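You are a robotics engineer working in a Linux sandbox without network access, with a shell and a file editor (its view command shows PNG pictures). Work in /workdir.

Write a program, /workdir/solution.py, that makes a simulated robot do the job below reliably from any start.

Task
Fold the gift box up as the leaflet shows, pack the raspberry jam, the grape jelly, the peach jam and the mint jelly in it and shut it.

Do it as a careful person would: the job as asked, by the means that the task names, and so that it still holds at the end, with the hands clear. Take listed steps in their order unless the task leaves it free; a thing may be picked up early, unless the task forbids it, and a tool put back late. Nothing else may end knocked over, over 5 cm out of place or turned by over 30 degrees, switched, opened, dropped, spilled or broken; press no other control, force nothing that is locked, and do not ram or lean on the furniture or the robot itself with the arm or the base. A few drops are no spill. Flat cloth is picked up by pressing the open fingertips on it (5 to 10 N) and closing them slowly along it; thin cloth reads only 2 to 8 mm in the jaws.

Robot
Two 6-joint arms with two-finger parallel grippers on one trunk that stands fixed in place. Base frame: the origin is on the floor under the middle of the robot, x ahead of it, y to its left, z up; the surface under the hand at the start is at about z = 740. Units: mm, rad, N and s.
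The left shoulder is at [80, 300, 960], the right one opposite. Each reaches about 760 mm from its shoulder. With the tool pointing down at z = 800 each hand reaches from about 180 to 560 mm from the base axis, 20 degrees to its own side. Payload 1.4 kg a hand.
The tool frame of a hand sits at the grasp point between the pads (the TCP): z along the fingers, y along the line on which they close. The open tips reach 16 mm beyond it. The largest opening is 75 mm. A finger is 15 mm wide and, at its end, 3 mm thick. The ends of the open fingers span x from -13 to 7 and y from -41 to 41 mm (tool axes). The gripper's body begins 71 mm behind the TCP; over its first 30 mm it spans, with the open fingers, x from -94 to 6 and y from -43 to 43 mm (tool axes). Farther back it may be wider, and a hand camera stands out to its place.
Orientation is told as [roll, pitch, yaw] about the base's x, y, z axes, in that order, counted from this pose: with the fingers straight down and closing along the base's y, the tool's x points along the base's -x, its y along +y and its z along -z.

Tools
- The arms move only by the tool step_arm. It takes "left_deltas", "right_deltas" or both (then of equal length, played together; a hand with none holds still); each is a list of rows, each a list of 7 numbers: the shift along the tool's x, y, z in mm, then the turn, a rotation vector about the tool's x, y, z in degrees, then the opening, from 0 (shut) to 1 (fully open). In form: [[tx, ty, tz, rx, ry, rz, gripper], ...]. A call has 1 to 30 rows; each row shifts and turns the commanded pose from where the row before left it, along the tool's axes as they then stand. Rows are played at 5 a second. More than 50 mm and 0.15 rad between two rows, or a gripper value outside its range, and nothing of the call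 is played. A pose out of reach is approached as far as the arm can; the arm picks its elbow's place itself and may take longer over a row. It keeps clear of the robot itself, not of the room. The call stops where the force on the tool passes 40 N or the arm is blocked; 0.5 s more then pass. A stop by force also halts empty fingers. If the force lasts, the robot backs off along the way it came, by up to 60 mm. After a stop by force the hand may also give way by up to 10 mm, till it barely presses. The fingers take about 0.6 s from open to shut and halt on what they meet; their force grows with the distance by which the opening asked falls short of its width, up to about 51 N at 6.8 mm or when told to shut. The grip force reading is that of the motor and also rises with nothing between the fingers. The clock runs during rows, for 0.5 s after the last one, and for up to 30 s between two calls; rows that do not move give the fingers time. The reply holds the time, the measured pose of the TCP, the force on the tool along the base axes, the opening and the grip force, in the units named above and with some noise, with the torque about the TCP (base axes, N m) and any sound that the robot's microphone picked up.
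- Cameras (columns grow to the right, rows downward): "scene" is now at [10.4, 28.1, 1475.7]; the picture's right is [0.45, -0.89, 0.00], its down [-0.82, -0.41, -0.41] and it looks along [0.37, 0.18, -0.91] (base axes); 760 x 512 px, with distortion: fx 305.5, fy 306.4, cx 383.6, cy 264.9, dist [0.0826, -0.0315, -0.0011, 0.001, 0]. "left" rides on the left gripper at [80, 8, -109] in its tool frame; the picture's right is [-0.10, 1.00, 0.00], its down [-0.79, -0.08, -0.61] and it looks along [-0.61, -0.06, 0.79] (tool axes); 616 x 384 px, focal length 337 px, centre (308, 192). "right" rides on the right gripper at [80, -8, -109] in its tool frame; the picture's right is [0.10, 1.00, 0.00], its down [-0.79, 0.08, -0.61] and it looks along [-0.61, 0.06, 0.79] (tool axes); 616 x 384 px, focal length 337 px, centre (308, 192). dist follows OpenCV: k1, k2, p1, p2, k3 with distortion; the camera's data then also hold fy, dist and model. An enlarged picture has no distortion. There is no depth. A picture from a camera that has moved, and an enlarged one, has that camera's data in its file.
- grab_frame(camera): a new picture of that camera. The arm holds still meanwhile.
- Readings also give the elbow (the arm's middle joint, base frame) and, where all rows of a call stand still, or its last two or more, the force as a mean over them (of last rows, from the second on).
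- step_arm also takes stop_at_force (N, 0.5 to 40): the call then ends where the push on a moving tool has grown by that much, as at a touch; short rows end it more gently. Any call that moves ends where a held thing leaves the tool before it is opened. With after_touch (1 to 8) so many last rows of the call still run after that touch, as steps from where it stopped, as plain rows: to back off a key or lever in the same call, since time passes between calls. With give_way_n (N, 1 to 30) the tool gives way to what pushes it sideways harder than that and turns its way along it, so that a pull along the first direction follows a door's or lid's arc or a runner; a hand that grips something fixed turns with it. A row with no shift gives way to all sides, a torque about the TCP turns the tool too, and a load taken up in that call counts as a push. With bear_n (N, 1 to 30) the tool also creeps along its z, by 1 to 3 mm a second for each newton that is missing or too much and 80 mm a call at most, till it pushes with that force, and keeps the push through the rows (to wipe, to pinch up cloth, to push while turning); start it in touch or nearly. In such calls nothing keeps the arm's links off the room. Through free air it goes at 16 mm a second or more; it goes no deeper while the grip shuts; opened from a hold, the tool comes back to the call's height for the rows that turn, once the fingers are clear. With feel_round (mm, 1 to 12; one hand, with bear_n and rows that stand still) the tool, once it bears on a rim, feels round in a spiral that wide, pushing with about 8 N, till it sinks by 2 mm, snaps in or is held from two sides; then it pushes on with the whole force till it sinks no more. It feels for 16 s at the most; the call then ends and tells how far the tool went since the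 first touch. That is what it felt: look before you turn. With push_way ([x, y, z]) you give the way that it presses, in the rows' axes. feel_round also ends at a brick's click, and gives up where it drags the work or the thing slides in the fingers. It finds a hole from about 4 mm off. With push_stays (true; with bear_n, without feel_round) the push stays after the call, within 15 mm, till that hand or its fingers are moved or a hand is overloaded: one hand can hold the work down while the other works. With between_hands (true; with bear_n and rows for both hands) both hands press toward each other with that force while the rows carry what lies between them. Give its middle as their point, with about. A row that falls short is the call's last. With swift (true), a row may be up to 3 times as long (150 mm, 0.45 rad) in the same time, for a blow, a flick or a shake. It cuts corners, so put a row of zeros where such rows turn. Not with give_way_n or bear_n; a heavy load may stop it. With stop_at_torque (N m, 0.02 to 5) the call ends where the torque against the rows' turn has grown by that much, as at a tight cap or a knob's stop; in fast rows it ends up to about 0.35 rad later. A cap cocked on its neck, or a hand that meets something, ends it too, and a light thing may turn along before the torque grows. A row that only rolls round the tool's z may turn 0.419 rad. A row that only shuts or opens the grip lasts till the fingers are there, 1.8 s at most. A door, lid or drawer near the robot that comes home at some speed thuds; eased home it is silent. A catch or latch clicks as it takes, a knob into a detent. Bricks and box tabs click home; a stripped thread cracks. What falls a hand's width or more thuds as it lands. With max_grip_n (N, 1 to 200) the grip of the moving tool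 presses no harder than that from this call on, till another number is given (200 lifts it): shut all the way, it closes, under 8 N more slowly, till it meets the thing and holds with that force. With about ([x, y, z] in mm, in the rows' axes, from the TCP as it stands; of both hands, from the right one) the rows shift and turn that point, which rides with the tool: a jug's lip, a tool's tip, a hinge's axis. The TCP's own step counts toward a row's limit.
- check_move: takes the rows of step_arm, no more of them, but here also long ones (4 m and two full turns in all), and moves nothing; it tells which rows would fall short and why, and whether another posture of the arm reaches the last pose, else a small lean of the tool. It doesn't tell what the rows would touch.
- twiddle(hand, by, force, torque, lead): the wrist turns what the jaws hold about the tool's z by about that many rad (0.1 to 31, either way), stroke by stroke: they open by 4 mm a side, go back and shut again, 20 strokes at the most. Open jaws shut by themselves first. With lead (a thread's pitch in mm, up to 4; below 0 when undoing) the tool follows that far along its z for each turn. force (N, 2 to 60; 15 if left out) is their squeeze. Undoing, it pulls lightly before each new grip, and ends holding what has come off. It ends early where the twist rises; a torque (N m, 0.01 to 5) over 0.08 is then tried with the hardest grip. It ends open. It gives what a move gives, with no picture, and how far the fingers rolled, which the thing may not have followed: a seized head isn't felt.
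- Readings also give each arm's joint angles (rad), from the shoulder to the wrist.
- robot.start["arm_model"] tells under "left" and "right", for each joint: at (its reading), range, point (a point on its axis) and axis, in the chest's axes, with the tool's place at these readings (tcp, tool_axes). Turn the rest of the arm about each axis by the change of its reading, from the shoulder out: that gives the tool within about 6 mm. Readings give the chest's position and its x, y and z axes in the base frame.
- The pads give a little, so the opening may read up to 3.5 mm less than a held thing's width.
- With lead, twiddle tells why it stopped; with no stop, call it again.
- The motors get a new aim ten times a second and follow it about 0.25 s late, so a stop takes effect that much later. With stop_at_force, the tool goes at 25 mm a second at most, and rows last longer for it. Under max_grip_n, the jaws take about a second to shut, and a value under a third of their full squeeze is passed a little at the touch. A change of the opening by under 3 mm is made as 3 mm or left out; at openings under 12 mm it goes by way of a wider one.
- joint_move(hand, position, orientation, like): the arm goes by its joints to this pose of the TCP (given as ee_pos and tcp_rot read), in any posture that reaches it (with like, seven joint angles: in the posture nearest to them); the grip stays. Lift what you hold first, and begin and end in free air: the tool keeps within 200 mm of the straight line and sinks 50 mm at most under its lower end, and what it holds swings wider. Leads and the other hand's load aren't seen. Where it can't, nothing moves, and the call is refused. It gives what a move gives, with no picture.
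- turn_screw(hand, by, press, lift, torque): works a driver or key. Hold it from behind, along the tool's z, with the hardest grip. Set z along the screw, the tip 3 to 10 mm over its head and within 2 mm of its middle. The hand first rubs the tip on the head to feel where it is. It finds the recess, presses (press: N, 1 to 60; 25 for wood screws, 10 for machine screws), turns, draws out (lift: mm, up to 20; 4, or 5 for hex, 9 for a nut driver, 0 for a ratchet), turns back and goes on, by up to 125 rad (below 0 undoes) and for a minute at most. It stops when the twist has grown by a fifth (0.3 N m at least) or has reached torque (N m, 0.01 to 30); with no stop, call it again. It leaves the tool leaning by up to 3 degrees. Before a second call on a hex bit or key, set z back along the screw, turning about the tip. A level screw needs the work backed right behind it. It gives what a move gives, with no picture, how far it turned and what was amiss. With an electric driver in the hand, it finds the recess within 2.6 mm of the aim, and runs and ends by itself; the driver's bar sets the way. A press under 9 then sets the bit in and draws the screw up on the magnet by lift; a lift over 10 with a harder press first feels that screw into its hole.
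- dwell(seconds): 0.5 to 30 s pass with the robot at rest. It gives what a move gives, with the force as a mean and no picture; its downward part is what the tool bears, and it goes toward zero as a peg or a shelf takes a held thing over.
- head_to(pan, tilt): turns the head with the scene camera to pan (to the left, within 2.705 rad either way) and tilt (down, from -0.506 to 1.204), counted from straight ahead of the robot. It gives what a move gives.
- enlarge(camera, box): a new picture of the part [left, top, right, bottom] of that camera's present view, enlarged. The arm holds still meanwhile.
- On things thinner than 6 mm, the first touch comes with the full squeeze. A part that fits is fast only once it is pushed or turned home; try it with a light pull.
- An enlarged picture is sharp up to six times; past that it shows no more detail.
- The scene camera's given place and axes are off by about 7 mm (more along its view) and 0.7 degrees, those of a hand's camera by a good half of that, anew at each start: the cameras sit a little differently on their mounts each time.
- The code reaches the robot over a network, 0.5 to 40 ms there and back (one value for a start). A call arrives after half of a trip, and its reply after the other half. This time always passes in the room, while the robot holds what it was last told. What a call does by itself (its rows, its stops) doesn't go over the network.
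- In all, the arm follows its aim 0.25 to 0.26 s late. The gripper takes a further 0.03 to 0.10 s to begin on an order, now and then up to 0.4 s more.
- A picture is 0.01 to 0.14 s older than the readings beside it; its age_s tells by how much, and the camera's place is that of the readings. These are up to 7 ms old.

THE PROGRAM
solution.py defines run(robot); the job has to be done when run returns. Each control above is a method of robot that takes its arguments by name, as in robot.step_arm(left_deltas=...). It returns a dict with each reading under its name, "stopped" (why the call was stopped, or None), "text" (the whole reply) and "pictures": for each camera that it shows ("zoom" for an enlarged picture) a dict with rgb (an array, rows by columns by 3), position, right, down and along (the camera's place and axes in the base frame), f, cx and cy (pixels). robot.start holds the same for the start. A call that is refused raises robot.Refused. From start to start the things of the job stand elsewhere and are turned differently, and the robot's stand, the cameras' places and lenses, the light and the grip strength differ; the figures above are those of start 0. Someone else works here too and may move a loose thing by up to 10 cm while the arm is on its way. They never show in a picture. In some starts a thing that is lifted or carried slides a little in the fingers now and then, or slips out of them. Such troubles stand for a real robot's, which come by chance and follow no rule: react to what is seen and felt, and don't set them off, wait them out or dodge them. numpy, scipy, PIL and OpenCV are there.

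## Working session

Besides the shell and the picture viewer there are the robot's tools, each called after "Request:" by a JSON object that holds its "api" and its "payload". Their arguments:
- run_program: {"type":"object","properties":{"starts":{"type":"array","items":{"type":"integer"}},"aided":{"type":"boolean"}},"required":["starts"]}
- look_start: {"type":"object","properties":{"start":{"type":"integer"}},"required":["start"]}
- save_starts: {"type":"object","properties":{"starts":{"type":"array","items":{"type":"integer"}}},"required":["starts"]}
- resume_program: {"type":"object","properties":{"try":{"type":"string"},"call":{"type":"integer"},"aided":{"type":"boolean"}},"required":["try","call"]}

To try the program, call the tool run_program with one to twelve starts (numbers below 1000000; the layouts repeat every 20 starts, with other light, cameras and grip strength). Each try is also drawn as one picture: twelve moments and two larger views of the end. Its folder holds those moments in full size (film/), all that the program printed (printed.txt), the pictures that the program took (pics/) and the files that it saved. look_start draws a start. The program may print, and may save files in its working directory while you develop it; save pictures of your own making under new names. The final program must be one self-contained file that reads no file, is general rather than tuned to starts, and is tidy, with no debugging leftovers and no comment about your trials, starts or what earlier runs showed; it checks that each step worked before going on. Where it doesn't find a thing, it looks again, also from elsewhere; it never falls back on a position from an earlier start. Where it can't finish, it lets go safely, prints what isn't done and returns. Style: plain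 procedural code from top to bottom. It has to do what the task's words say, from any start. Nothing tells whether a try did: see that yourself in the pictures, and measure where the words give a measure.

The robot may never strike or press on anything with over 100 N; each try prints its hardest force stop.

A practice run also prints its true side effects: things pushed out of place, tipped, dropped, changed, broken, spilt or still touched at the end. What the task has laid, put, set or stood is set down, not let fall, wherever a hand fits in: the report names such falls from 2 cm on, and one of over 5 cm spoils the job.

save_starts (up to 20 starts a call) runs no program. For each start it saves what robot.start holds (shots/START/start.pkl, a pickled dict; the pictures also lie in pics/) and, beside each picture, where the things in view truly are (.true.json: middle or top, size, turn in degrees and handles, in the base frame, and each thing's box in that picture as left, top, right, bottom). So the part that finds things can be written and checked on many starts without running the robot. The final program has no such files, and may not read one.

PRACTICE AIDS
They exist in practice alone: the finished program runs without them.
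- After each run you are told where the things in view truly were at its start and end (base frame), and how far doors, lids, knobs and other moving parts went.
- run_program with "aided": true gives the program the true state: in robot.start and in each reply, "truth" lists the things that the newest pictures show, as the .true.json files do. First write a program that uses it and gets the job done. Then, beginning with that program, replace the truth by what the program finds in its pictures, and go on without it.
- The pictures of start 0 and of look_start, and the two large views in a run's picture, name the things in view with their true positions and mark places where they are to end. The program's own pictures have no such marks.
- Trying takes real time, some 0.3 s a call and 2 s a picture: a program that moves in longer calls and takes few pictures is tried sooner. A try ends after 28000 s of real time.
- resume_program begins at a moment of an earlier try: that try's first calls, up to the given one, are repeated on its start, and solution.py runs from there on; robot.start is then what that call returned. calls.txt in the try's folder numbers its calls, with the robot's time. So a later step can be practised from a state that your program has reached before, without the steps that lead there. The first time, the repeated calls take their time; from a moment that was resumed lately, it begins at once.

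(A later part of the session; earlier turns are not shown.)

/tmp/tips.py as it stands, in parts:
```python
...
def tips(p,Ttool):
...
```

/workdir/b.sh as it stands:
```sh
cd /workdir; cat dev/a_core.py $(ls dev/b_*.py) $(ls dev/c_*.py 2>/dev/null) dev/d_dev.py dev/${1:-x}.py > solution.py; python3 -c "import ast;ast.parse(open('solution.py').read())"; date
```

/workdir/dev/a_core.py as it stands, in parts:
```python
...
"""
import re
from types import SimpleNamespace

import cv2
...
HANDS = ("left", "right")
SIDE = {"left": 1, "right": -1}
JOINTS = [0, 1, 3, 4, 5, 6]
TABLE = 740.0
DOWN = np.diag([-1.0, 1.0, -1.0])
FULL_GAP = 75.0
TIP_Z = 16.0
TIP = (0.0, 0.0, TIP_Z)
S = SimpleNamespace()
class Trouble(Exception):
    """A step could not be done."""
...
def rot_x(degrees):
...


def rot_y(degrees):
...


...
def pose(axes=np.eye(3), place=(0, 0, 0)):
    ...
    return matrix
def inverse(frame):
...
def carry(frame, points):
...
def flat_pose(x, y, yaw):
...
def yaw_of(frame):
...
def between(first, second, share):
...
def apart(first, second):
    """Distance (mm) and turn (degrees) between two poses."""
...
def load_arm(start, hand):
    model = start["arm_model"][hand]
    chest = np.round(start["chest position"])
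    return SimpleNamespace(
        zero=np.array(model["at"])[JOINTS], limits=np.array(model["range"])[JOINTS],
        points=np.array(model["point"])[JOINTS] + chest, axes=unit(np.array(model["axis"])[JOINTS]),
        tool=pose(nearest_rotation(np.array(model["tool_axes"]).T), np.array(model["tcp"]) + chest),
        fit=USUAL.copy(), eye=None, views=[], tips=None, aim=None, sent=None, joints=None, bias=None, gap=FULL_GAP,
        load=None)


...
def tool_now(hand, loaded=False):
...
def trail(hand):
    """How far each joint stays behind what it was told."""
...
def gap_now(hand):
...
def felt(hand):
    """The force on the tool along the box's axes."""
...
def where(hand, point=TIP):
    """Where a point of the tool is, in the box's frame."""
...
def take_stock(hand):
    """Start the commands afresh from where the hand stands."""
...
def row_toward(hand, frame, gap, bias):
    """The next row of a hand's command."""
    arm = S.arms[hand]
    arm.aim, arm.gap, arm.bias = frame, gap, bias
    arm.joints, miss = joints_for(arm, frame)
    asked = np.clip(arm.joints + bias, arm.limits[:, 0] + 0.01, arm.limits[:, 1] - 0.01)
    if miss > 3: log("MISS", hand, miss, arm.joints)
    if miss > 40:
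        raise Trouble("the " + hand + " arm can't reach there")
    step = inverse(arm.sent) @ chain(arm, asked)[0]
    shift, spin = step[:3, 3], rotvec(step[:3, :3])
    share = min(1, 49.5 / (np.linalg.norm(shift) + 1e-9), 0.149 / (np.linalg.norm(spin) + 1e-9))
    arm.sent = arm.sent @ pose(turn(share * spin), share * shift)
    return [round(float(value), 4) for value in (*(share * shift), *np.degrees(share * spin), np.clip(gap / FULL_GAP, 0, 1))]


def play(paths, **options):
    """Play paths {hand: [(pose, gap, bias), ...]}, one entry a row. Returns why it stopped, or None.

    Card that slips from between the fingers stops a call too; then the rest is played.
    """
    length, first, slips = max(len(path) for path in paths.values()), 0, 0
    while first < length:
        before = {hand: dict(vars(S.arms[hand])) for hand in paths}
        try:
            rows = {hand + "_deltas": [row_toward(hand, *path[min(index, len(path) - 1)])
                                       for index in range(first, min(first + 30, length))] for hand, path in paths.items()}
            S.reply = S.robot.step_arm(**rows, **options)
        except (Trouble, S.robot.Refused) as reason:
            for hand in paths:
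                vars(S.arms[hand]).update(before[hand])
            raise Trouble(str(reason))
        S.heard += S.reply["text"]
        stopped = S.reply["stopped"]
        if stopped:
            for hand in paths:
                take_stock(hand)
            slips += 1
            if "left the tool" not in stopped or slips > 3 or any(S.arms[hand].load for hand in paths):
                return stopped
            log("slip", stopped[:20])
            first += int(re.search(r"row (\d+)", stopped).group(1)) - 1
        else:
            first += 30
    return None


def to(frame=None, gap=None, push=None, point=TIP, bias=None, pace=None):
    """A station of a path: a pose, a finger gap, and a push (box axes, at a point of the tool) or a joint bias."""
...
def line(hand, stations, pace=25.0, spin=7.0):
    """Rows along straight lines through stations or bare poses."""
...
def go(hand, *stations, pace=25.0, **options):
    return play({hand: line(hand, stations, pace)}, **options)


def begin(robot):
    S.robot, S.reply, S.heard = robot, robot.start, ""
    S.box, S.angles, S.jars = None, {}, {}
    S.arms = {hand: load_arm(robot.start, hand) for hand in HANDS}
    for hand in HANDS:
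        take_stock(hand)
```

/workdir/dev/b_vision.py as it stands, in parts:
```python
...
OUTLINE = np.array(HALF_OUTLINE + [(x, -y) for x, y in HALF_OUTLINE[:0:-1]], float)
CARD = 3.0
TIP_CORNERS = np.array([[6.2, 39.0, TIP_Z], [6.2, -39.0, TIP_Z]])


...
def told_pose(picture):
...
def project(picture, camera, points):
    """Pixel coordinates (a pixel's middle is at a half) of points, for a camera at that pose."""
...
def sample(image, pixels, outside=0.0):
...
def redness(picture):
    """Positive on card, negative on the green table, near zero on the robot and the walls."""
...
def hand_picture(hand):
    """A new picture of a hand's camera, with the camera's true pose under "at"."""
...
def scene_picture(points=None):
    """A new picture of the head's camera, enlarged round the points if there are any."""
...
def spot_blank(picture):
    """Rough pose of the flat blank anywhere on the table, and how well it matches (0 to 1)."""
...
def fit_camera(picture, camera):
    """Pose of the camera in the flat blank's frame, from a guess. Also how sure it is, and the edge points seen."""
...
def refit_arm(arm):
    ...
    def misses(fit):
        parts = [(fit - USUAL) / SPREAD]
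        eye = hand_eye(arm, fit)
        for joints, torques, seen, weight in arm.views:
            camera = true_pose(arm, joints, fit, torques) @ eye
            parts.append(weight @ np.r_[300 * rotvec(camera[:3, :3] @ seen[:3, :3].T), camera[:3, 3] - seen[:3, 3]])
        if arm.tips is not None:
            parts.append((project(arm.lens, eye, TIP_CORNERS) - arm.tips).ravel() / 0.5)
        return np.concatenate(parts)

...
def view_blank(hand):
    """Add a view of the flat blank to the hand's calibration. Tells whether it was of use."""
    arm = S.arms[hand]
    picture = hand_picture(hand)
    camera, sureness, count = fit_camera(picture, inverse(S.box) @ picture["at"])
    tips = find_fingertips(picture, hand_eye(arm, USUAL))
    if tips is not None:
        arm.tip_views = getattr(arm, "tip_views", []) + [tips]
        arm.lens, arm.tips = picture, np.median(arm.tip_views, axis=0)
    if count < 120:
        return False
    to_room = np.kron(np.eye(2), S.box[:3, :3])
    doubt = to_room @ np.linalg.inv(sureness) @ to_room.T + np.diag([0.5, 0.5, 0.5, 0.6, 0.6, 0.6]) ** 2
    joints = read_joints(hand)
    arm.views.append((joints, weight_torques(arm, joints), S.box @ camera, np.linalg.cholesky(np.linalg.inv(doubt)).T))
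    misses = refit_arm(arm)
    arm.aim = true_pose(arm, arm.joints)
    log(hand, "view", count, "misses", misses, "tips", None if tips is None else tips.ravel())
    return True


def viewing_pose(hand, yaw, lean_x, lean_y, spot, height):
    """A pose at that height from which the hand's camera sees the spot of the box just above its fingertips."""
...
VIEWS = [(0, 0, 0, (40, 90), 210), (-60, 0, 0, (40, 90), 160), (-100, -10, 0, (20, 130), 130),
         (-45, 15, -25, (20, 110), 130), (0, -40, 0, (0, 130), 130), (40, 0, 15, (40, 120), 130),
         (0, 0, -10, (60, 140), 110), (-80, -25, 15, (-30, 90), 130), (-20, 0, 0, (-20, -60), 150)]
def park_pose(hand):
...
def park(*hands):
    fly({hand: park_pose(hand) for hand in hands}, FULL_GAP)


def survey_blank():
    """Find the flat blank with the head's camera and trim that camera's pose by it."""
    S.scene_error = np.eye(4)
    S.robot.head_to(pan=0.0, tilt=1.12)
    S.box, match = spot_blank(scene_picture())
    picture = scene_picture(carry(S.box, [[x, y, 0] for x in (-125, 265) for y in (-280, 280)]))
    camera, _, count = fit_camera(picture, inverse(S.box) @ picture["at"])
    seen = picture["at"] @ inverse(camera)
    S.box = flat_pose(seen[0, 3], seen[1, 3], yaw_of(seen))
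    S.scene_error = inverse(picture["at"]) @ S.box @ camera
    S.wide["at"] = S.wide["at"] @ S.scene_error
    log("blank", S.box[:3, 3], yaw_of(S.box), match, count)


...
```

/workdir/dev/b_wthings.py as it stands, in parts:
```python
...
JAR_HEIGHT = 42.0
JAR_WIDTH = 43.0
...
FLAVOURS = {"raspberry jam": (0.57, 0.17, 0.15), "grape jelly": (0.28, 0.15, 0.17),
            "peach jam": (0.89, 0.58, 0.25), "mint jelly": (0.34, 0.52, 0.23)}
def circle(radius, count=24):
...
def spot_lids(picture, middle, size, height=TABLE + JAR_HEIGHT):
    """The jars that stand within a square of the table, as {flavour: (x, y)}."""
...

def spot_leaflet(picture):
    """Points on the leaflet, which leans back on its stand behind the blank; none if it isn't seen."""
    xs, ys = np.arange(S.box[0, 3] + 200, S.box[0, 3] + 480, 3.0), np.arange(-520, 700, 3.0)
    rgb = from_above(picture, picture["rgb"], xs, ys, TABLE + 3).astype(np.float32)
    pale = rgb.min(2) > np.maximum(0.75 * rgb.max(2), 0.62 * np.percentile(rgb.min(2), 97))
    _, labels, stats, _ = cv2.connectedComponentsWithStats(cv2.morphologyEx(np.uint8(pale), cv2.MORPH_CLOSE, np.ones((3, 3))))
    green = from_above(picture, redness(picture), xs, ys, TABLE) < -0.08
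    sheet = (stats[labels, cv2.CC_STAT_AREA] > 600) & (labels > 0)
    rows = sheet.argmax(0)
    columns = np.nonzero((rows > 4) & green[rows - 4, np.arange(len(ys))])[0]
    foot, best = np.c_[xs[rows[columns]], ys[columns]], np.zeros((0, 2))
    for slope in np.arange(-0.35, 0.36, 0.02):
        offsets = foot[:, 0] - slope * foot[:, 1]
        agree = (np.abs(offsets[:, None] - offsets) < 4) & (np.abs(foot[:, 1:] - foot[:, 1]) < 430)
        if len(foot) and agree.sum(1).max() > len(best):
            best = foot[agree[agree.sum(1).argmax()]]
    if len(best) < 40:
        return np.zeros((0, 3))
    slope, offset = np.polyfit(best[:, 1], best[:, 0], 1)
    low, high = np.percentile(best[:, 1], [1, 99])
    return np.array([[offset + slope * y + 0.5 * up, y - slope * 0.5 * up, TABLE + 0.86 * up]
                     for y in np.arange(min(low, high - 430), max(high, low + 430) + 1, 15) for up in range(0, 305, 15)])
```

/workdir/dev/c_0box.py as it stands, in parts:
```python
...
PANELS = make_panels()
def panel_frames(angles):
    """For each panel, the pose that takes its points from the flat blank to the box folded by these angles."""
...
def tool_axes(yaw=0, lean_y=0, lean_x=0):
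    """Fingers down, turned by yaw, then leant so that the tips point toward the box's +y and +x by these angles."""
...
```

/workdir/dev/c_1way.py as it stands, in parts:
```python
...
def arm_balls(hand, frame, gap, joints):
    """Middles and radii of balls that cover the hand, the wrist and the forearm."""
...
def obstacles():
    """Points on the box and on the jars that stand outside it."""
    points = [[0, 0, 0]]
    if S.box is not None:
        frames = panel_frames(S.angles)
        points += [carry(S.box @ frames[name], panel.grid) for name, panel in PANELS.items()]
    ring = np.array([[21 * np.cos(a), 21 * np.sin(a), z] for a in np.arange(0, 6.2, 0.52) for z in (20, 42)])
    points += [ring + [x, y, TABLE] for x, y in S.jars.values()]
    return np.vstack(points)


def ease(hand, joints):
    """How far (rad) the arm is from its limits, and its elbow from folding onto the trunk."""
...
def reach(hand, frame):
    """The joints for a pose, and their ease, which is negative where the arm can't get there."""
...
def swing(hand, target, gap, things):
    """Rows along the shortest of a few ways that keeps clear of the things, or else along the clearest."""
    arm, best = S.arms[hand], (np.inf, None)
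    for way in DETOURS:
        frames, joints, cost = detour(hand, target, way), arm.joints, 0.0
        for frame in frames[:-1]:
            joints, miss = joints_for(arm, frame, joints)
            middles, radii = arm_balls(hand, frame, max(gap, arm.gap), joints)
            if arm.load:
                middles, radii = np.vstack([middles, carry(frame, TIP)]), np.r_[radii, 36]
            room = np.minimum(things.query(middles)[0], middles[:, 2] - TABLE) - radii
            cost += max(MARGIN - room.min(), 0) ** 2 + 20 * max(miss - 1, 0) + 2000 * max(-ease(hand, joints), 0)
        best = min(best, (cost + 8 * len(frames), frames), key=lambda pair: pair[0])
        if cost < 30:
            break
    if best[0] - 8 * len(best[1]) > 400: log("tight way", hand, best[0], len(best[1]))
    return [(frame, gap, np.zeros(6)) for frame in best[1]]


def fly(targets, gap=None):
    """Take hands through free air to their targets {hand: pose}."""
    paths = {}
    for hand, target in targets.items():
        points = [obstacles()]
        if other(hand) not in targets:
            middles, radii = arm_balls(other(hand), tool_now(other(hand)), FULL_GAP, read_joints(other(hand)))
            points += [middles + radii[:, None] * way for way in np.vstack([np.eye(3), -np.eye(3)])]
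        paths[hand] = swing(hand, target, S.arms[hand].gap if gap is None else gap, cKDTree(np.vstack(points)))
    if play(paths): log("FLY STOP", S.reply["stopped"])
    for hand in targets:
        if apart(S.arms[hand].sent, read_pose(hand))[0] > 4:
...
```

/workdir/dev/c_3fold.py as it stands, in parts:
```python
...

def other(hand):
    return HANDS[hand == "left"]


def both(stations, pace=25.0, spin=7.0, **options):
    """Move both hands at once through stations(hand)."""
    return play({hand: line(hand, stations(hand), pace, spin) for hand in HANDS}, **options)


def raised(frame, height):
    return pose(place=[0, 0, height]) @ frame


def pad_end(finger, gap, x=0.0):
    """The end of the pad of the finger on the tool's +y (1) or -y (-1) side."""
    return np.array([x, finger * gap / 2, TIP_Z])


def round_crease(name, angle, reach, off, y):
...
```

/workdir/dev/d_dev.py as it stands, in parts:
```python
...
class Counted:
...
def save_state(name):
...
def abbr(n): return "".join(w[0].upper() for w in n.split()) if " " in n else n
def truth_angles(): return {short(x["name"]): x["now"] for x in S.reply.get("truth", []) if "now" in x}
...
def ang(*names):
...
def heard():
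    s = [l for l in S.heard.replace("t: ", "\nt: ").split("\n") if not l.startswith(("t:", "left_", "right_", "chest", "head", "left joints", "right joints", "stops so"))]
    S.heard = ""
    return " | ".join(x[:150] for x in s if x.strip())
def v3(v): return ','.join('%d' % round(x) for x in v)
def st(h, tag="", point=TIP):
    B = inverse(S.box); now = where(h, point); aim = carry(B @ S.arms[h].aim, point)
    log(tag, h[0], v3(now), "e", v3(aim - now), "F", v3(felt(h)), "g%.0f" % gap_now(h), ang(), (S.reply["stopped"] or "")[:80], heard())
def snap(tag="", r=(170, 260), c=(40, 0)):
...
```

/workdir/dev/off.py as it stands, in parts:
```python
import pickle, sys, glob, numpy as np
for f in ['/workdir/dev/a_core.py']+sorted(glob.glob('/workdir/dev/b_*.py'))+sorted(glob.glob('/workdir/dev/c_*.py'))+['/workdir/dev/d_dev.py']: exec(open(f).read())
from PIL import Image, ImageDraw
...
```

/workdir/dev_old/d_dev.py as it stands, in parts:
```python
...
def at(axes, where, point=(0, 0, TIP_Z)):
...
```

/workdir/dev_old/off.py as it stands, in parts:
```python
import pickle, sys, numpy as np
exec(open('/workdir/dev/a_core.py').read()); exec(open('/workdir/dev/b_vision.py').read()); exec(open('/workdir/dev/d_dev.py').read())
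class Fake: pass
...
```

```bash
cd /workdir; python3 - <<'E'
p='dev/a_core.py'; s=open(p).read()
a=s.index('def play('); b=s.index('def to(')
s=s[:a]+'''def play(paths, **options):
    """Play paths {hand: [(pose, gap, bias), ...]}, one entry a row.

    Card that slips from between the fingers stops a call; then the rest is played. Any other stop is trouble.
    """
    length, first, slips = max(len(path) for path in paths.values()), 0, 0
    while first < length:
        before = {hand: dict(vars(S.arms[hand])) for hand in paths}
        try:
            rows = {hand + "_deltas": [row_toward(hand, *path[min(index, len(path) - 1)])
                                       for index in range(first, min(first + 30, length))] for hand, path in paths.items()}
            S.reply = S.robot.step_arm(**rows, **options)
        except (Trouble, S.robot.Refused) as reason:
            for hand in paths:
                vars(S.arms[hand]).update(before[hand])
            raise Trouble(str(reason))
        S.heard += S.reply["text"]
        stopped = S.reply["stopped"]
        if not stopped:
            first += 30
            continue
        log("STOP", stopped[:110])
        for hand in paths:
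            take_stock(hand)
        slips += 1
        row = re.search(r"row (\\d+)", stopped)
        if "left the tool" not in stopped or not row or slips > 3 or any(S.arms[hand].load for hand in paths):
            raise Trouble(stopped)
        first += int(row.group(1)) - 1


'''+s[b:]
s=s.replace('''    return play({hand: line(hand, stations, pace)}, **options)''','''    play({hand: line(hand, stations, pace)}, **options)''')
s=s.replace('''    if miss > 3: log("MISS", hand, miss, arm.joints)''','''    if miss > 3: log("MISS", hand, miss, arm.joints)  # dev''')
s=s.replace('S.box, S.angles, S.jars = None, {}, {}','S.box, S.angles, S.jars, S.packed, S.leaflet = None, {}, {}, [], np.zeros((0, 3))')
s=s.replace("views=[], tips=None,","views=[], tips=[], lens=None,")
a=s.index('def go(')
s=s[:a]+'''def other(hand):
    return HANDS[hand == "left"]


def raised(frame, height):
    return pose(place=[0, 0, height]) @ frame


def backed(frame, distance):
    return frame @ pose(place=[0, 0, -distance])


def both(stations, pace=25.0, spin=7.0, **options):
    """Move both hands at once through stations(hand)."""
    play({hand: line(hand, stations(hand), pace, spin) for hand in HANDS}, **options)


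'''+s[a:]
open(p,'w').write(s)

p='dev/b_vision.py'; s=open(p).read()
s=s.replace('''        if arm.tips is not None:
            parts.append((project(arm.lens, eye, TIP_CORNERS) - arm.tips).ravel() / 0.5)''','''        if arm.tips:
            parts.append((project(arm.lens, eye, TIP_CORNERS) - np.median(arm.tips, axis=0)).ravel() / 0.5)''')
s=s.replace('''        arm.tip_views = getattr(arm, "tip_views", []) + [tips]
        arm.lens, arm.tips = picture, np.median(arm.tip_views, axis=0)''','''        arm.lens, arm.tips = picture, arm.tips + [tips]''')
s=s.replace('''    log(hand, "view", count, "misses", misses, "tips", None if tips is None else tips.ravel())''','''    log(hand, "view", count, "misses", misses[-1], misses.max(), tips is not None)''')
a=s.index('def survey_blank')
s=s[:a]+'''def blank_picture():
    return scene_picture(carry(S.box, [[x, y, 0] for x in (-125, 265) for y in (-280, 280)]))


def find_blank():
    """Find the flat blank with the head's camera. Returns the picture and that camera's pose in the blank's frame."""
    for pan in (0.0, 0.4, -0.4):
        S.robot.head_to(pan=pan, tilt=HEAD_TILT)
        S.box, match = spot_blank(scene_picture())
        picture = blank_picture()
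        camera, _, count = fit_camera(picture, inverse(S.box) @ picture["at"])
        log("blank", S.box[:3, 3], yaw_of(S.box), match, count)
        if count > 300:
            seen = picture["at"] @ inverse(camera)
            S.box = flat_pose(seen[0, 3], seen[1, 3], yaw_of(seen))
            return picture, camera
    raise Trouble("the flat box isn't to be seen")


def survey():
    """Find the blank and trim the pose of the head's camera by it, since it lies on the table."""
    park(*HANDS)
    S.scene_error = np.eye(4)
    picture, camera = find_blank()
    S.scene_error = inverse(picture["at"]) @ S.box @ camera
    S.robot.head_to(pan=0.0, tilt=HEAD_TILT)
    S.leaflet = spot_leaflet(scene_picture())
    log("leaflet", S.leaflet[S.leaflet[:, 2] < 741][[0, -1], :2].tolist() if len(S.leaflet) else None)
    find_jars()


def calibrate(views):
    """Show the flat blank to both hands' cameras. If it was moved meanwhile, those views are taken again."""
    for _ in range(3):
        before, kept = S.box, {hand: (list(arm.views), arm.fit) for hand, arm in S.arms.items()}
        for hand, arm in S.arms.items():
            for view in views:
                target = viewing_pose(hand, *view)
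                if reach(hand, target)[1] > 0 and target[0, 3] > 190:
                    fly({hand: target}, FULL_GAP)
                    view_blank(hand)
            park(hand)
        find_blank()
        if max(apart(before, S.box) / np.array([2, 0.5])) < 1 and all(len(arm.views) > 2 for arm in S.arms.values()):
            return
        for hand, arm in S.arms.items():
            arm.views, arm.fit = kept[hand]
            take_stock(hand)
    raise Trouble("the hands' cameras didn't get a steady view of the flat box")
'''
s=s.replace('''CARD = 3.0
''','''CARD = 3.0
HEAD_TILT = 1.12
''')
open(p,'w').write(s)

p='dev/b_wthings.py'; s=open(p).read()
a=s.index('def spot_leaflet')
s=s[:a]+'''def find_jars():
    """Look for the jars that aren't packed yet; if one is missing, also with the head turned and the hands elsewhere."""
    S.jars = {}
    for pan in (0.0, 0.45, -0.45):
        if pan:
            fly({hand: raised(park_pose(hand), 120) for hand in HANDS}, FULL_GAP)
            S.robot.head_to(pan=pan, tilt=HEAD_TILT)
            scene_picture()
        for side in (1, -1):
            picture = scene_picture([[x, side * y, TABLE + 40] for x in (170, 740) for y in (-40, 640)])
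            S.jars = {**spot_lids(picture, (450, side * 330), 400), **S.jars}
        S.jars = {name: place for name, place in S.jars.items() if name not in S.packed}
        if len(S.jars) + len(S.packed) == len(FLAVOURS):
            break
    if pan:
        S.robot.head_to(pan=0.0, tilt=HEAD_TILT)
        scene_picture()
    log("jars", {name[0]: v3(place) for name, place in S.jars.items()})


'''+s[a:]
open(p,'w').write(s)

p='dev/c_1way.py'; s=open(p).read()
s=s.replace('''    """Points on the box and on the jars that stand outside it."""
    points = [[0, 0, 0]]''','''    """Points on the leaflet, on the box and on the jars that stand outside it."""
    points = [[0, 0, 0], S.leaflet]''')
s=s.replace('''    ring = np.array([[21 * np.cos(a), 21 * np.sin(a), z] for a in np.arange(0, 6.2, 0.52) for z in (20, 42)])
    points += [ring + [x, y, TABLE] for x, y in S.jars.values()]''','''    points += [circle(JAR_WIDTH / 2, 12) + [x, y, TABLE + z] for x, y in S.jars.values() for z in (20, JAR_HEIGHT)]''')
s=s.replace('''    if best[0] - 8 * len(best[1]) > 400: log("tight way", hand, best[0], len(best[1]))''','''    if best[0] - 8 * len(best[1]) > 400: log("tight way", hand, best[0], len(best[1]))  # dev''')
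s=s.replace('''    if play(paths): log("FLY STOP", S.reply["stopped"])
''','''    play(paths)
''')
s+='''

def let_go():
    """Drop all pushes, open the hands a little, draw them back along their fingers and park them."""
    for hand in HANDS:
        take_stock(hand)
        here = tool_now(hand, True)
        if here[2, 3] < TABLE + 205:
            for station in (here, to(gap=min(gap_now(hand) + 20, FULL_GAP)), to(backed(here, 70), pace=12)):
                with suppress(Trouble):
                    go(hand, station, max_grip_n=200)
        S.arms[hand].load = None
    for hand in HANDS:
        with suppress(Trouble):
            park(hand)
'''
open(p,'w').write(s)
p='dev/a_core.py'; s=open(p).read()
s=s.replace("import re\n","import re\nfrom contextlib import suppress\n"); open(p,'w').write(s)

p='dev/b_vision.py'; s=open(p).read()
s=s.replace('''    fly({hand: park_pose(hand) for hand in hands}, FULL_GAP)''','''    targets = {hand: park_pose(hand) for hand in hands if apart(S.arms[hand].aim, park_pose(hand))[0] > 30}
    if targets:
        fly(targets, FULL_GAP)''')
open(p,'w').write(s)
E
cat > dev/c_2jars.py <<'E'


# ---------------------------------------------------------------- handling the jars

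PACK_LEAN = 40
JAR_SQUEEZE = 25
# For each jar in turn: where along the box it is lowered in, and where it is then set down.
SLOTS = [(58, 75), (8, 27), (-40, -18), (-71, -68)]
# What the blank and the hands need of the table (x from, x to, y from, y to) round the flat and the standing box.
FLAT_ROOM = [(-170, 285, -215, 215), (-85, 85, -305, 305), (130, 310, -370, 0)]
STANDING_ROOM = [(-110, 110, -330, 330), (-80, 110, -440, 440)]


def jar_grip(place, yaw, lean):
    """The pose that holds a jar standing at a place of the table."""
    axes = tool_axes(0, 0, lean)
    return flat_pose(place[0], place[1], yaw) @ pose(axes, [lean / 10, 0, 29] - axes @ TIP)


def best_grips(hand, name, places, leans):
    """Poses of one yaw and lean that hold the jar at each of these places, with the most ease and room."""
    jars = S.jars
    S.jars = {each: place for each, place in jars.items() if each != name}
    things = cKDTree(obstacles())
    S.jars = jars

    def merit(grip):
        joints, margin = reach(hand, grip)
        middles, radii = arm_balls(hand, grip, FULL_GAP, joints)
        room = (things.query(middles)[0] - radii).min()
        return min(margin, reach(hand, raised(grip, 60))[1], room / 60, 0.4) - 0.001 * abs(yaw_of(grip @ pose(DOWN)))

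    return max(([jar_grip(place, yaw, lean) for place in places] for yaw in range(-90, 91, 15) for lean in leans),
               key=lambda grips: min(merit(grip) for grip in grips))


def sight_jar(hand, name):
    """Check a jar's place with the hand's camera. Returns how far it stands from where it was thought to be."""
    before = S.jars[name]
    seen = spot_lids(hand_picture(hand), before, 150)
    log("sight", name[0], v3(before), v3(seen[name]) if name in seen else None)
    if name not in seen:
        raise Trouble("the " + name + " isn't where it was")
    S.jars[name] = seen[name]
    return np.subtract(seen[name], before)


def pick_jar(hand, name, leans, goal=None):
    """Go to a jar, keeping it in sight, and take hold of it. Returns the grip."""
    for _ in range(4):
        grip = best_grips(hand, name, [S.jars[name]] + ([goal] if goal else []), leans)[0]
        fly({hand: raised(backed(grip, 30), 40)}, FULL_GAP)
        shift = sight_jar(hand, name)
        if np.linalg.norm(shift) > 15:
            continue
        grip = pose(place=[*shift, 0]) @ grip
        go(hand, to(raised(backed(grip, 15), 18), pace=15))
        shift = sight_jar(hand, name)
        if np.linalg.norm(shift) < 6:
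            break
        go(hand, raised(grip, 60))
    else:
        raise Trouble("the " + name + " doesn't stay in place")
    grip = pose(place=[*shift, 0]) @ grip
    go(hand, to(raised(grip, -2), pace=10))
    go(hand, to(gap=0), max_grip_n=JAR_SQUEEZE)
    st(hand, "jar")
    if not 36 < gap_now(hand) < 47:
        raise Trouble("the " + name + " isn't in the hand")
    del S.jars[name]
    S.arms[hand].load = name
    return grip


def release_jar(hand, gap):
    if gap_now(hand) < 30:
        raise Trouble("the " + S.arms[hand].load + " slipped out of the hand")
    S.arms[hand].load = None
    go(hand, to(gap=gap), to(), max_grip_n=200)


def in_the_way(places, flat_goal):
    """Which of these places the blank or the hands will need."""
    points = np.c_[places, np.full(len(places), TABLE)]
    needed = np.zeros(len(points), bool)
    for frame, zones in ((flat_goal, FLAT_ROOM), (STANDING_POSE, STANDING_ROOM)):
        x, y, _ = carry(inverse(frame), points).T
        for x0, x1, y0, y1 in zones:
            needed |= (x0 < x) & (x < x1) & (y0 < y) & (y < y1)
    blank = np.vstack([panel.grid for panel in PANELS.values()])
    swept = np.vstack([carry(between(S.box, flat_goal, share), blank) for share in np.linspace(0, 1, 12)])
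    return needed | (cKDTree(swept).query(points)[0] < JAR_WIDTH / 2 + 14)


def free_place(hand, name, flat_goal):
    """The nearest place of bare table where this jar is out of the way, and whether it can go there at table height."""
    start = np.array(S.jars[name])
    others = np.array([place for each, place in S.jars.items() if each != name] + [(0, 0)])
    places = np.array([(x, SIDE[hand] * y) for x in range(260, 621, 10) for y in range(220, 521, 10)], float)
    rings = np.c_[places, np.full(len(places), TABLE)][:, None] + np.vstack([circle(20, 8), circle(42, 16)])
    bare = sample(redness(S.wide), project(S.wide, S.wide["at"], rings)) < -0.04
    usable = (bare | (np.linalg.norm(rings[..., :2] - start, axis=2) < 65)).all(1)
    for shift in circle(12, 6):
        usable &= ~in_the_way(places + shift[:2], flat_goal)
    usable &= cKDTree(others).query(places)[0] > 90
    usable &= cKDTree(np.vstack([S.leaflet, [0, 0, 0]])[:, :2]).query(places)[0] > 80
    ways = start + np.linspace(0.15, 1, 18)[:, None, None] * (places - start)
    clear = cKDTree(others).query(ways)[0].min(0) > 62
    costs = np.linalg.norm(places - start, axis=1) + 150 * ~clear + 0.6 * np.abs(places[:, 0] - 500)
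    if not usable.any():
        raise Trouble("there is no room to stand the " + name + " aside")
    best = np.where(usable, costs, np.inf).argmin()
    return tuple(places[best]), clear[best]


def jars_in_the_way(flat_goal):
    names = sorted(S.jars, key=lambda name: -np.hypot(S.jars[name][0] - 300, S.jars[name][1]))
    return [name for name in names if in_the_way([S.jars[name]], flat_goal)[0]]


def stand_aside(name, flat_goal):
    hand = "left" if S.jars[name][1] > 0 else "right"
    goal, clear = free_place(hand, name, flat_goal)
    log("aside", name[0], v3(S.jars[name]), v3(goal), clear)
    place, grip = S.jars[name], pick_jar(hand, name, (0, 20, 40), goal)
    middle = carry(grip, TIP)
    there = pose(place=[*(goal - middle[:2]), 0]) @ grip
    height = 10 if clear and np.linalg.norm(middle[:2] - place) < 20 else 58
    go(hand, to(raised(grip, height), pace=15), to(raised(there, height), pace=20), to(raised(there, 6), pace=15),
       to(raised(there, -2), pace=4))
    release_jar(hand, FULL_GAP)
    S.jars[name] = goal
    go(hand, to(raised(there, 30), pace=12), raised(there, 70))


def pack_jar(name):
    lower, y = SLOTS[len(S.packed)]
    hand = "left" if S.jars[name][1] > 0 else "right"
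    axes = tool_axes(0, 0, PACK_LEAN)
    grip = pick_jar(hand, name, [PACK_LEAN])
    go(hand, to(raised(grip, 60), pace=20))
    fly({hand: at(axes, (-30, lower, 112))})
    go(hand, at(axes, (-6, lower, 108)), at(axes, (6, lower, 76)), to(at(axes, (12, lower, 37)), pace=12))
    go(hand, to(at(axes, (12, y, 36)), pace=8), to(at(axes, (12, y, 30)), pace=4))
    st(hand, "set")
    release_jar(hand, 47)
    go(hand, to(at(axes, (6, y, 60)), pace=12), at(axes, (-20, y, 100)))


def see_packed():
    """Note which jars stand in the box."""
    picture = scene_picture(carry(S.box, [[x, y, 45] for x in (-70, 70) for y in (-150, 150)]))
    seen = spot_lids(picture, S.box[:2, 3], 150, TABLE + CARD + JAR_HEIGHT)
    inside = {name: carry(inverse(S.box), [*place, TABLE]) for name, place in seen.items()}
    log("packed", {name[0]: v3(place[:2]) for name, place in inside.items()})
    S.packed = [name for name, (x, y, _) in inside.items() if abs(x) < 30 and abs(y) < 100]
E
python3 - <<'E'
p='/workdir/dev/c_3fold.py'; s=open(p).read()
head='''

# ---------------------------------------------------------------- folding the walls

STANDING_POSE = flat_pose(395, 0, 0)


def pad_end(finger, gap, x=0.0):
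    """The end of the pad of the finger on the tool's +y (1) or -y (-1) side."""
    return np.array([x, finger * gap / 2, TIP_Z])


def round_crease(name, angle, reach, off, y):
    """A point so far from the front or back wall's crease and so far off its outer face, with the wall at that angle."""
    way = np.sign(PANELS[name].point[0])
    return carry(panel_frames({name: angle})[name], [way * (41.5 + reach), y, -off])


def follow(hand, stations, most=20.0, pace=12.0):
    """Push through stations, asking at each for as much more as the hand trails, till the force has grown by the most."""
    before = felt(hand)
    for station in stations:
        station.bias = trail(hand)
        go(hand, station, pace=pace)
        st(hand, " f", station.point)
        if np.linalg.norm(felt(hand) - before) > most:
            log("FOLLOW ENDED")
            return


def press_down(hand, frame, force, gap=FULL_GAP, point=TIP):
    """From above, set the fingertips on the card and press it to the table."""
    go(hand, to(raised(frame, 7), gap), to(raised(frame, -2), pace=4))
    go(hand, to(frame, push=[0, 0, -force], point=point))
    st(hand, "press")


def lift_off(hand, height=90):
    here = tool_now(hand, True)
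    go(hand, here, to(raised(here, 15), pace=10), raised(here, height))


def flat_goal():
    """Where the blank is to be folded: straight ahead, about as far as it lies now, and short of the leaflet."""
    foot = S.leaflet[np.abs(S.leaflet[:, 1]) < 140, 0].min(initial=1000)
    return flat_pose(max(min(np.clip(S.box[0, 3], 320, 380), foot - 265), 300), 0, 0)


def drag_blank(goal):
    x = 20 if min(S.box[0, 3], goal[0, 3]) > 300 else 80
    grips = {hand: at(tool_axes(-25 * SIDE[hand]), (x, 135 * SIDE[hand], CARD)) for hand in HANDS}
    fly({hand: raised(grips[hand], 50) for hand in HANDS}, 30)
    both(lambda hand: [raised(grips[hand], 7), to(raised(grips[hand], -2), pace=4), to(grips[hand], push=[0, 0, -7])])
    for hand in HANDS: st(hand, "drag")  # dev
    ends = {hand: goal @ inverse(S.box) @ grips[hand] for hand in HANDS}
    both(lambda hand: [to(ends[hand], push=[0, 0, -7])], pace=12)
    both(lambda hand: [to(ends[hand], bias=trail(hand))])
    S.box = goal
    for hand in HANDS: st(hand, "dragged")  # dev
    here = {hand: tool_now(hand, True) for hand in HANDS}
    both(lambda hand: [here[hand], to(raised(here[hand], 15), pace=8), raised(here[hand], 60)])


def astride(hand, tilt, gap, x=-35.5, z=CARD, push=None, share=1.0, asked=None):
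    """A station with one fingertip on the floor just behind the front crease and the other toward the wall's edge."""
    side = SIDE[hand]
    frame = at(rot_y(tilt) @ tool_axes(-90 * side, -10 * side), (x, 108 * side, z), pad_end(side, gap, 6))
    return to(frame, gap if asked is None else asked, push, pad_end(side * share, gap, 6))


def prise_front_wall(force):
    """Both hands pinch the front wall from its edge to the floor and tilt, which lifts the edge."""
    down = [0, 0, -force]
    both(lambda hand: [astride(hand, -2, FULL_GAP, z=40), astride(hand, -2, FULL_GAP, z=8)], max_grip_n=200)
    both(lambda hand: [astride(hand, -2, FULL_GAP, z=0)], pace=4)
    both(lambda hand: [astride(hand, -2, FULL_GAP, push=down, share=0.4)])
    both(lambda hand: [astride(hand, -2, 70, push=down, share=0.4, asked=0)], max_grip_n=12)
    held = {hand: gap_now(hand) for hand in HANDS}
    for hand in HANDS: st(hand, "grip", pad_end(SIDE[hand], held[hand], 6))  # dev
    for tilt, squeeze in ((8, 3.2), (16, 3.2), (28, 6.3), (38, 6.3)):
        for hand in HANDS:
            S.arms[hand].gap = held[hand] - squeeze
        both(lambda hand: [astride(hand, tilt, held[hand] - squeeze + 3, -35.5 - 0.7 * (squeeze - 3), push=[2, 0, -force],
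                                   asked=held[hand] - squeeze)], 12, 4, max_grip_n=200)
        for hand in HANDS: st(hand, "tilt %d" % tilt, pad_end(SIDE[hand], gap_now(hand), 6))  # dev


def let_front_wall_go(hand):
    return [astride(hand, 38, 65, -38, push=[0, 0, -8], asked=FULL_GAP), astride(hand, 38, FULL_GAP, -36, 8)]


def fold_front_wall():
    hand, holder = "right", "left"
    fly({each: astride(each, -2, FULL_GAP, z=50).frame for each in HANDS}, FULL_GAP)
    snap("astride", (60, 60), (-60, 0))
    prise_front_wall(22)
    both(lambda each: let_front_wall_go(each) + [astride(each, 20, FULL_GAP, z=40)])
    prise_front_wall(18)
    go(hand, *let_front_wall_go(hand), astride(hand, 0, FULL_GAP, -38, 8), astride(hand, 0, FULL_GAP, -38, push=[0, 0, -8]))
    for gap in (55, 42, 30):
        go(hand, astride(hand, 0, gap, -38, push=[0, 0, -12]))
    st(hand, "30")
    go(holder, *let_front_wall_go(holder), astride(holder, 20, FULL_GAP, -30, 100))
    hold = at(tool_axes(-20, 0, 15), (75, 70, CARD))
    fly({holder: raised(hold, 90)}, FULL_GAP)
    press_down(holder, hold, 22)
    axes, point = tool_axes(90, 10), pad_end(1, 30)

    def station(angle):
        return to(at(axes, round_crease("front", angle, 52, 0, -90), point), point=point)

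    go(hand, at(axes, (-72, -100, 8), point), at(axes, (-72, -90, 48), point))
    follow(hand, [station(angle) for angle in (75, 90, 105, 118, 130, 140, 143)])
    S.robot.dwell(seconds=4)
    go(hand, *[station(angle) for angle in (125, 105, 85, 65)], at(axes, (-75, -90, 95), point), pace=14)
    lift_off(holder)
    S.angles["front"] = 80


def grip_front_wall(hand, y, lean=0):
    """Take the standing front wall by its faces."""
    angle = S.angles["front"]
    axes = rot_y(angle - 90) @ tool_axes(-90 * SIDE[hand], -lean * SIDE[hand])
    grip = at(axes, round_crease("front", angle, 30, -CARD / 2, y), (0, 0, 0))
    fly({hand: backed(grip, 75)}, 30)
    go(hand, to(grip, pace=15), to(gap=0), max_grip_n=200)
    st(hand, "grip")
    return grip


def tipped(grip, hand, tilt):
    """The grip with the box tipped about that hand's end, which lifts the other end."""
    edge = np.array([0, 150 * SIDE[hand], 0])
    return S.box @ pose(place=edge) @ pose(rot_x(-tilt * SIDE[hand])) @ pose(place=-edge) @ inverse(S.box) @ grip


def leave_front_wall(hand, grip):
    go(hand, to(grip, pace=8), to(gap=30), backed(grip, 70), max_grip_n=200)


def hold_floor(hand, y):
    axes = tool_axes(0, 0, 28)
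    fly({hand: at(axes, (-5, y, 90))}, FULL_GAP)
    press_down(hand, at(axes, (5, y, CARD)), 18)


def back_station(angle, lean, y):
    """The shut fingertips behind the tuck flap, with back wall, lid and flap raised as one."""
    return to(at(tool_axes(0, lean, 15), round_crease("back", angle, 165, 2, y)))


def fold_back_wall():
    """The left hand tips the blank so that the right one gets under it, and then holds it down."""
    hand, holder = "right", "left"
    if S.angles.get("back", 0) < 25:
        axes = tool_axes(0, 52, 26)
        fly({hand: at(axes, (205, -135, 60))}, 0)
        grip = grip_front_wall(holder, 50)
        go(holder, to(tipped(grip, holder, 8), pace=6))
        go(hand, at(axes, (207, -130, 5)), to(at(axes, (207, -82, 4)), pace=10))
        st(hand, "under")
        leave_front_wall(holder, grip)
        hold_floor(holder, -10)
        follow(hand, [back_station(*step) for step in ((12, 68, -82), (22, 80, -80), (35, 82, -74), (50, 82, -72), (62, 80, -72),
                                                       (70, 77, -72))], pace=15)
        snap("up")
        go(hand, back_station(50, 82, -72), back_station(30, 82, -72))
        lift_off(holder)
        S.angles["back"] = 35
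    else:
        angle = min(S.angles["back"] - 10, 40)
        fly({hand: back_station(angle, 82, -170).frame}, 0)
        go(hand, back_station(angle, 82, -72))
    hold = at(tool_axes(), (10, 234, CARD))
    fly({holder: raised(hold, 90)}, 40)
    press_down(holder, hold, 22, 40)
    follow(hand, [back_station(*step) for step in ((45, 82, -72), (60, 80, -70), (74, 75, -70), (90, 62, -60), (105, 52, -50),
                                                   (120, 50, -45), (132, 50, -45), (142, 50, -45), (142, 50, -45))], pace=15)
    snap("over")
    S.robot.dwell(seconds=4)
    go(hand, *[back_station(*step) for step in ((125, 50, -45), (105, 52, -50), (85, 60, -60), (64, 60, -80), (64, 60, -200))],
       pace=18)
    lift_off(holder)
    S.angles["back"] = 78


def slide_box(goal):
    hand = "left" if S.box[1, 3] > 0 else "right"
    grip = goal @ inverse(S.box) @ grip_front_wall(hand, 30 * SIDE[hand])
    go(hand, to(grip, pace=15))
    S.box = goal
    leave_front_wall(hand, grip)


# The fingertips' way round an ear's crease: the ear's angle, lean toward the middle, lean toward the lid, distance off the card.
EAR_PATHS = {
    "front": [(-25, 40, 10, 6), (0, 40, 10, 6), (30, 40, 10, 6), (60, 40, 10, 5), (90, 42, 10, 2), (115, 45, 10, 3),
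              (135, 45, 10, 5), (150, 45, 10, 5), (150, 45, 10, 5)],
    "back": [(-25, 52, 5, 6), (0, 52, 5, 6), (30, 50, 10, 6), (60, 48, 25, 4), (90, 45, 35, 2), (115, 42, 35, 2),
             (135, 40, 35, 2), (150, 40, 35, 2), (150, 40, 35, 2)]}


def ear_station(hand, wall, angle, lean_y, lean_x, off):
    side, name = SIDE[hand], hand + " " + wall + " ear"
    frame = panel_frames({**S.angles, name: angle})[name]
    spot = carry(frame, [np.sign(PANELS[wall].point[0]) * 63.5, side * 148, -off])
    return to(at(tool_axes(0, -side * lean_y, lean_x), spot), 0)


def open_ears(hand):
    return [wall for wall in ("front", "back") if S.angles.get(hand + " " + wall + " ear", 0) < 60]


def fold_ears(hand):
    hold_floor(other(hand), 0)
    for wall in open_ears(hand):
        stations = [ear_station(hand, wall, *step) for step in EAR_PATHS[wall]]
        fly({hand: backed(stations[0].frame, 100)}, 0)
        go(hand, stations[0])
        snap("ear", (70, 70), (0, 120 * SIDE[hand]))
        follow(hand, stations[1:])
        S.robot.dwell(seconds=3)
        go(hand, *[station.frame for station in stations[-3:2:-1]], pace=15)
        go(hand, backed(stations[3].frame, 130))
        S.angles[hand + " " + wall + " ear"] = 85
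    lift_off(other(hand))


# The inner fingertip's way over a side wall: x, y, z, lean toward the middle, lean toward the lid, gap.
ROLL_PATH = [(0, 236, 30, 52, 10, 0), (0, 220, 67, 60, 10, 0), (0, 192, 96, 62, 15, 0), (0, 155, 115, 58, 20, 0),
             (0, 122, 119, 50, 30, 66), (10, 92, 111, 38, 35, 68), (12, 74, 92, 28, 35, 68), (12, 68, 70, 18, 35, 64),
             (12, 70, 55, 15, 35, 59), (12, 75, 41, 12, 35, 53), (12, 84, 27, 8, 35, 43), (12, 93, 18, 3, 35, 33)]


def roll_station(hand, x, y, z, lean_y, lean_x, gap):
    side = SIDE[hand]
    point = pad_end(-side, gap)
    return to(at(tool_axes(0, -side * lean_y, lean_x), (x, side * y, z), point), gap, point=point)


def click_tab(hand):
    """Pinch the rolled wall and draw its inner half down, till the tab clicks into the floor. Tells whether it did."""
    def pinch(z):
        return to(roll_station(hand, 10, 114, z, 0, 35, 10).frame, 0)

    go(hand, roll_station(hand, 10, 98, 32, 0, 35, 26), roll_station(hand, 10, 106, 34, 0, 35, 18))
    for squeeze in (20, 35, 200):
        go(hand, pinch(34), max_grip_n=squeeze)
        for z in (28, 22, 16, 10):
            if "click" not in S.heard:
                go(hand, pinch(z), pace=4)
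                st(hand, "drag")
        go(hand, tool_now(hand, True))
        if "click" in S.heard:
            return True
        go(hand, pinch(34), max_grip_n=4)
    return False


def roll_side(hand):
    """The other hand tips the box by its front wall; this one lifts the side flap and rolls it over the ears."""
    side, holder = SIDE[hand], other(hand)
    axes = tool_axes(0, -side * 52, 10)
    fly({hand: at(axes, (0, side * 285, 60))}, 0)
    grip = grip_front_wall(holder, -side * 40, 15)
    go(holder, to(tipped(grip, holder, 6), pace=6))
    go(hand, at(axes, (0, side * 280, 5)), to(at(axes, (0, side * 240, 4)), pace=10))
    snap("under", (60, 90), (0, side * 160))
    go(holder, to(grip, pace=6))
    grip = S.box @ panel_frames({"front": 90 - S.angles["front"]})["front"] @ inverse(S.box) @ grip
    go(holder, to(grip, pace=6), to(grip, push=[0, 0, -6], point=(0, 0, 0)))
    st(holder, "hold")
    S.heard = ""
    follow(hand, [roll_station(hand, *step) for step in ROLL_PATH], most=30)
    clicked = click_tab(hand)
    log("clicked", clicked)
    go(hand, to(gap=30), max_grip_n=200)
    go(hand, backed(S.arms[hand].aim, 90))
    leave_front_wall(holder, grip)
    S.angles.update({"front": 90, hand + " outer": 90, hand + " top": 83, hand + " inner": 97})


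def lock_back_wall():
    """Push the back wall upright, which takes its ears all the way into the side walls."""
    hand, holder = "right", "left"
    grip = grip_front_wall(holder, 30, 20)
    go(holder, to(grip, push=[0, 0, -6], point=(0, 0, 0)))
    behind = S.angles["back"] - 14
    fly({hand: back_station(behind, 60, -200).frame}, 0)
    go(hand, back_station(behind, 60, -80))
    snap("behind", (50, 50), (40, 0))
    follow(hand, [back_station(angle, 60, -60) for angle in (70, 78, 84, 88) if angle > behind])
    go(hand, back_station(78, 60, -60), back_station(70, 60, -80), back_station(70, 60, -200))
    leave_front_wall(holder, grip)
    S.angles["back"] = 90
'''
open(p,'w').write(head)

p='/workdir/dev/c_5lid.py'
open(p,'w').write('''

# ---------------------------------------------------------------- the lid

def flap_station(axes, name, angle, spot, lid=0, slack=0):
    """The front fingertip on a spot of one of the lid's flaps, and the other finger behind the lid."""
    frames = panel_frames({"back": 90, "lid": lid, name: angle})
    tip = carry(frames[name], [*spot, 0])
    depth = carry(inverse(frames["lid"]), tip)[2] / abs(frames["lid"][:3, 2] @ axes[:, 1])
    gap = min(depth + slack, FULL_GAP)
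    point = pad_end(-np.sign(axes[0, 1]), gap, 3)
    return to(at(axes, tip, point), gap, point=point)


def tuck_station(hand, tuck, slack, reach, lid, tilt=0):
    side = SIDE[hand]
    axes = rot_y(-tilt) @ tool_axes(-90 * side, -30 * side)
    return flap_station(axes, "tuck", tuck, (185.8 + reach, 10 * side), lid, slack)


def wing_station(hand, wing, slack):
    side = SIDE[hand]
    return flap_station(tool_axes(-90 * side, -62 * side), hand + " wing", wing, (149, side * 154), 0, slack)


def tuck_grip(hand, y, lean, tuck=0, lid=0, pitch=None, gap=CARD):
    """The pose that has the back fingertip on the tuck flap, with the fingers along the flap unless a pitch is given."""
    side = SIDE[hand]
    spot = carry(panel_frames({"back": 90, "lid": lid, "tuck": tuck})["tuck"], [185.8 + 39, y * side, 0])
    axes = rot_y(-(lid + tuck if pitch is None else pitch)) @ tool_axes(-90 * side, -lean * side)
    return at(axes, spot, pad_end(side, gap))


def hold_tuck(hand, y, lean):
    """Pinch the upright tuck flap and press the box to the table by it."""
    grip = tuck_grip(hand, y, lean)
    fly({hand: backed(grip, 40)}, 60)
    go(hand, to(grip, pace=15), to(gap=0), max_grip_n=200)
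    go(hand, to(grip, push=[0, 0, -10]))
    st(hand, "tuck held")


def fold_wing(hand):
    """With the box held by the other hand, sweep a wing forward and squeeze it toward the lid."""
    holder = other(hand)
    hold_tuck(holder, 20, 28)
    first = wing_station(hand, -22, FULL_GAP).frame
    fly({hand: backed(first, 45)}, FULL_GAP)
    go(hand, first)
    snap("wing", (60, 70), (20, 120 * SIDE[hand]))
    steps = [(angle, FULL_GAP) for angle in (5, 35, 65, 95)] + [(118, 20), (125, 2), (140, 0), (150, 0), (157, 0)]
    follow(hand, [wing_station(hand, *step) for step in steps])
    S.robot.dwell(seconds=3)
    last = wing_station(hand, 85, FULL_GAP)
    go(hand, wing_station(hand, 135, 0), wing_station(hand, 115, 15), last, pace=15)
    go(hand, backed(last.frame, 50))
    S.angles[hand + " wing"] = 92
    grip = tool_now(holder, True)
    go(holder, grip, to(gap=50), backed(grip, 45))


def fold_tuck():
    """Bend the tuck flap forward in a pinch, and then on with the back fingertip."""
    hand, y, lean = "left", -55, 40

    def station(tuck, pitch, gap, push=None):
        return to(tuck_grip(hand, y, lean, tuck, 3, pitch, gap), gap, push, pad_end(SIDE[hand], gap))

    hold_tuck(hand, y, lean)
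    snap("tuck", (60, 60), (20, 60))
    for tuck in (20, 40, 58, 72):
        go(hand, to(tuck_grip(hand, y, lean, tuck, 3), push=[1.5, 0, -8]), pace=12)
        st(hand, "rot")
    for step in ((76, 74, 13), (86, 70, 18), (96, 66, 24), (106, 64, 30), (116, 64, 36)):
        go(hand, station(*step, [2.5, 0, -8]), pace=8)
        st(hand, "on", pad_end(SIDE[hand], step[2]))
    S.robot.dwell(seconds=2)
    go(hand, station(95, 64, 36), station(75, 64, 36), station(58, 60, 36), pace=12)
    go(hand, backed(station(58, 60, 36).frame, 45))
    S.angles["tuck"] = 60


def lid_station(hand, lid, tilt, gap):
    """The back fingertip on the lid."""
    side = SIDE[hand]
    point = pad_end(side, gap, 3)
    spot = carry(panel_frames({"back": 90, "lid": lid})["lid"], [106.2 + 58, 10 * side, 0])
    return to(at(rot_y(-tilt) @ tool_axes(-90 * side, -30 * side), spot, point), gap, point=point)


def shut_lid():
    """Squeeze the tuck flap toward the lid, lead it in behind the front wall and press the lid home."""
    hand = "left"
    first = tuck_station(hand, S.angles["tuck"] - 10, FULL_GAP, 46, 2)
    fly({hand: backed(first.frame, 40)}, FULL_GAP)
    go(hand, first)
    snap("lid", (60, 60), (0, -80))
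    follow(hand, [tuck_station(hand, *step) for step in ((75, FULL_GAP, 46, 3), (98, FULL_GAP, 44, 4), (114, 12, 41, 4),
                                                         (120, 0, 38, 6))], most=30)
    follow(hand, [tuck_station(hand, 120, 0, 38 - lid / 6, lid, 0.55 * lid) for lid in (12, 16, 22, 30, 38, 45, 51, 57, 62)], most=30)
    follow(hand, [tuck_station(hand, *step) for step in ((117, 0, 26, 67, 35), (114, 0, 23, 72, 35))], most=15)
    follow(hand, [lid_station(hand, *step) for step in ((73, 30, 45), (77, 22, 75), (83, 16, 75), (88, 12, 75), (91, 12, 75),
                                                        (93, 12, 75))], most=22)
    S.robot.dwell(seconds=2)
    lift_off(hand)
    S.angles.update(lid=90, tuck=90)
''')
E
cat > dev/c_7main.py <<'E'


# ---------------------------------------------------------------- the job

def achieve(what, done, action, check, tries=3):
    """Act and look at the result till it is as it should be."""
    for attempt in range(tries + 1):
        if done():
            return
        if attempt == tries:
            raise Trouble("couldn't " + what)
        log("=====", what, attempt)
        try:
            action()
            park(*HANDS)
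        except Trouble as reason:
            log("TROUBLE", str(reason)[:120])
            let_go()
        check()
        save_state(what.replace(" ", "_") + str(attempt))


def placed(goal, distance, angle):
    return max(apart(S.box, goal) / np.array([distance, angle])) < 1


def within(name, low, high):
    return low < S.angles.get(name, 0) < high


def centre_box():
    achieve("slide the box into reach", lambda: placed(STANDING_POSE, 16, 4), lambda: slide_box(STANDING_POSE), look)


def make_room():
    calibrate(VIEWS[:5])
    goal = flat_goal()

    def clear_table():
        for name in jars_in_the_way(goal):
            park(other("left" if S.jars[name][1] > 0 else "right"))
            stand_aside(name, goal)

    find_jars()
    achieve("stand the jars aside", lambda: not jars_in_the_way(goal), clear_table, find_jars, 4)
    find_blank()
    achieve("slide the blank into reach", lambda: placed(goal, 14, 3), lambda: drag_blank(goal), find_blank)
    calibrate(VIEWS)
    save_state("cal")


def raise_walls():
    achieve("raise the front wall", lambda: within("front", 62, 105), fold_front_wall, lambda: look("front"))
    achieve("raise the back wall", lambda: within("back", 62, 105), fold_back_wall, lambda: look("back"))


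def turn_ears_in():
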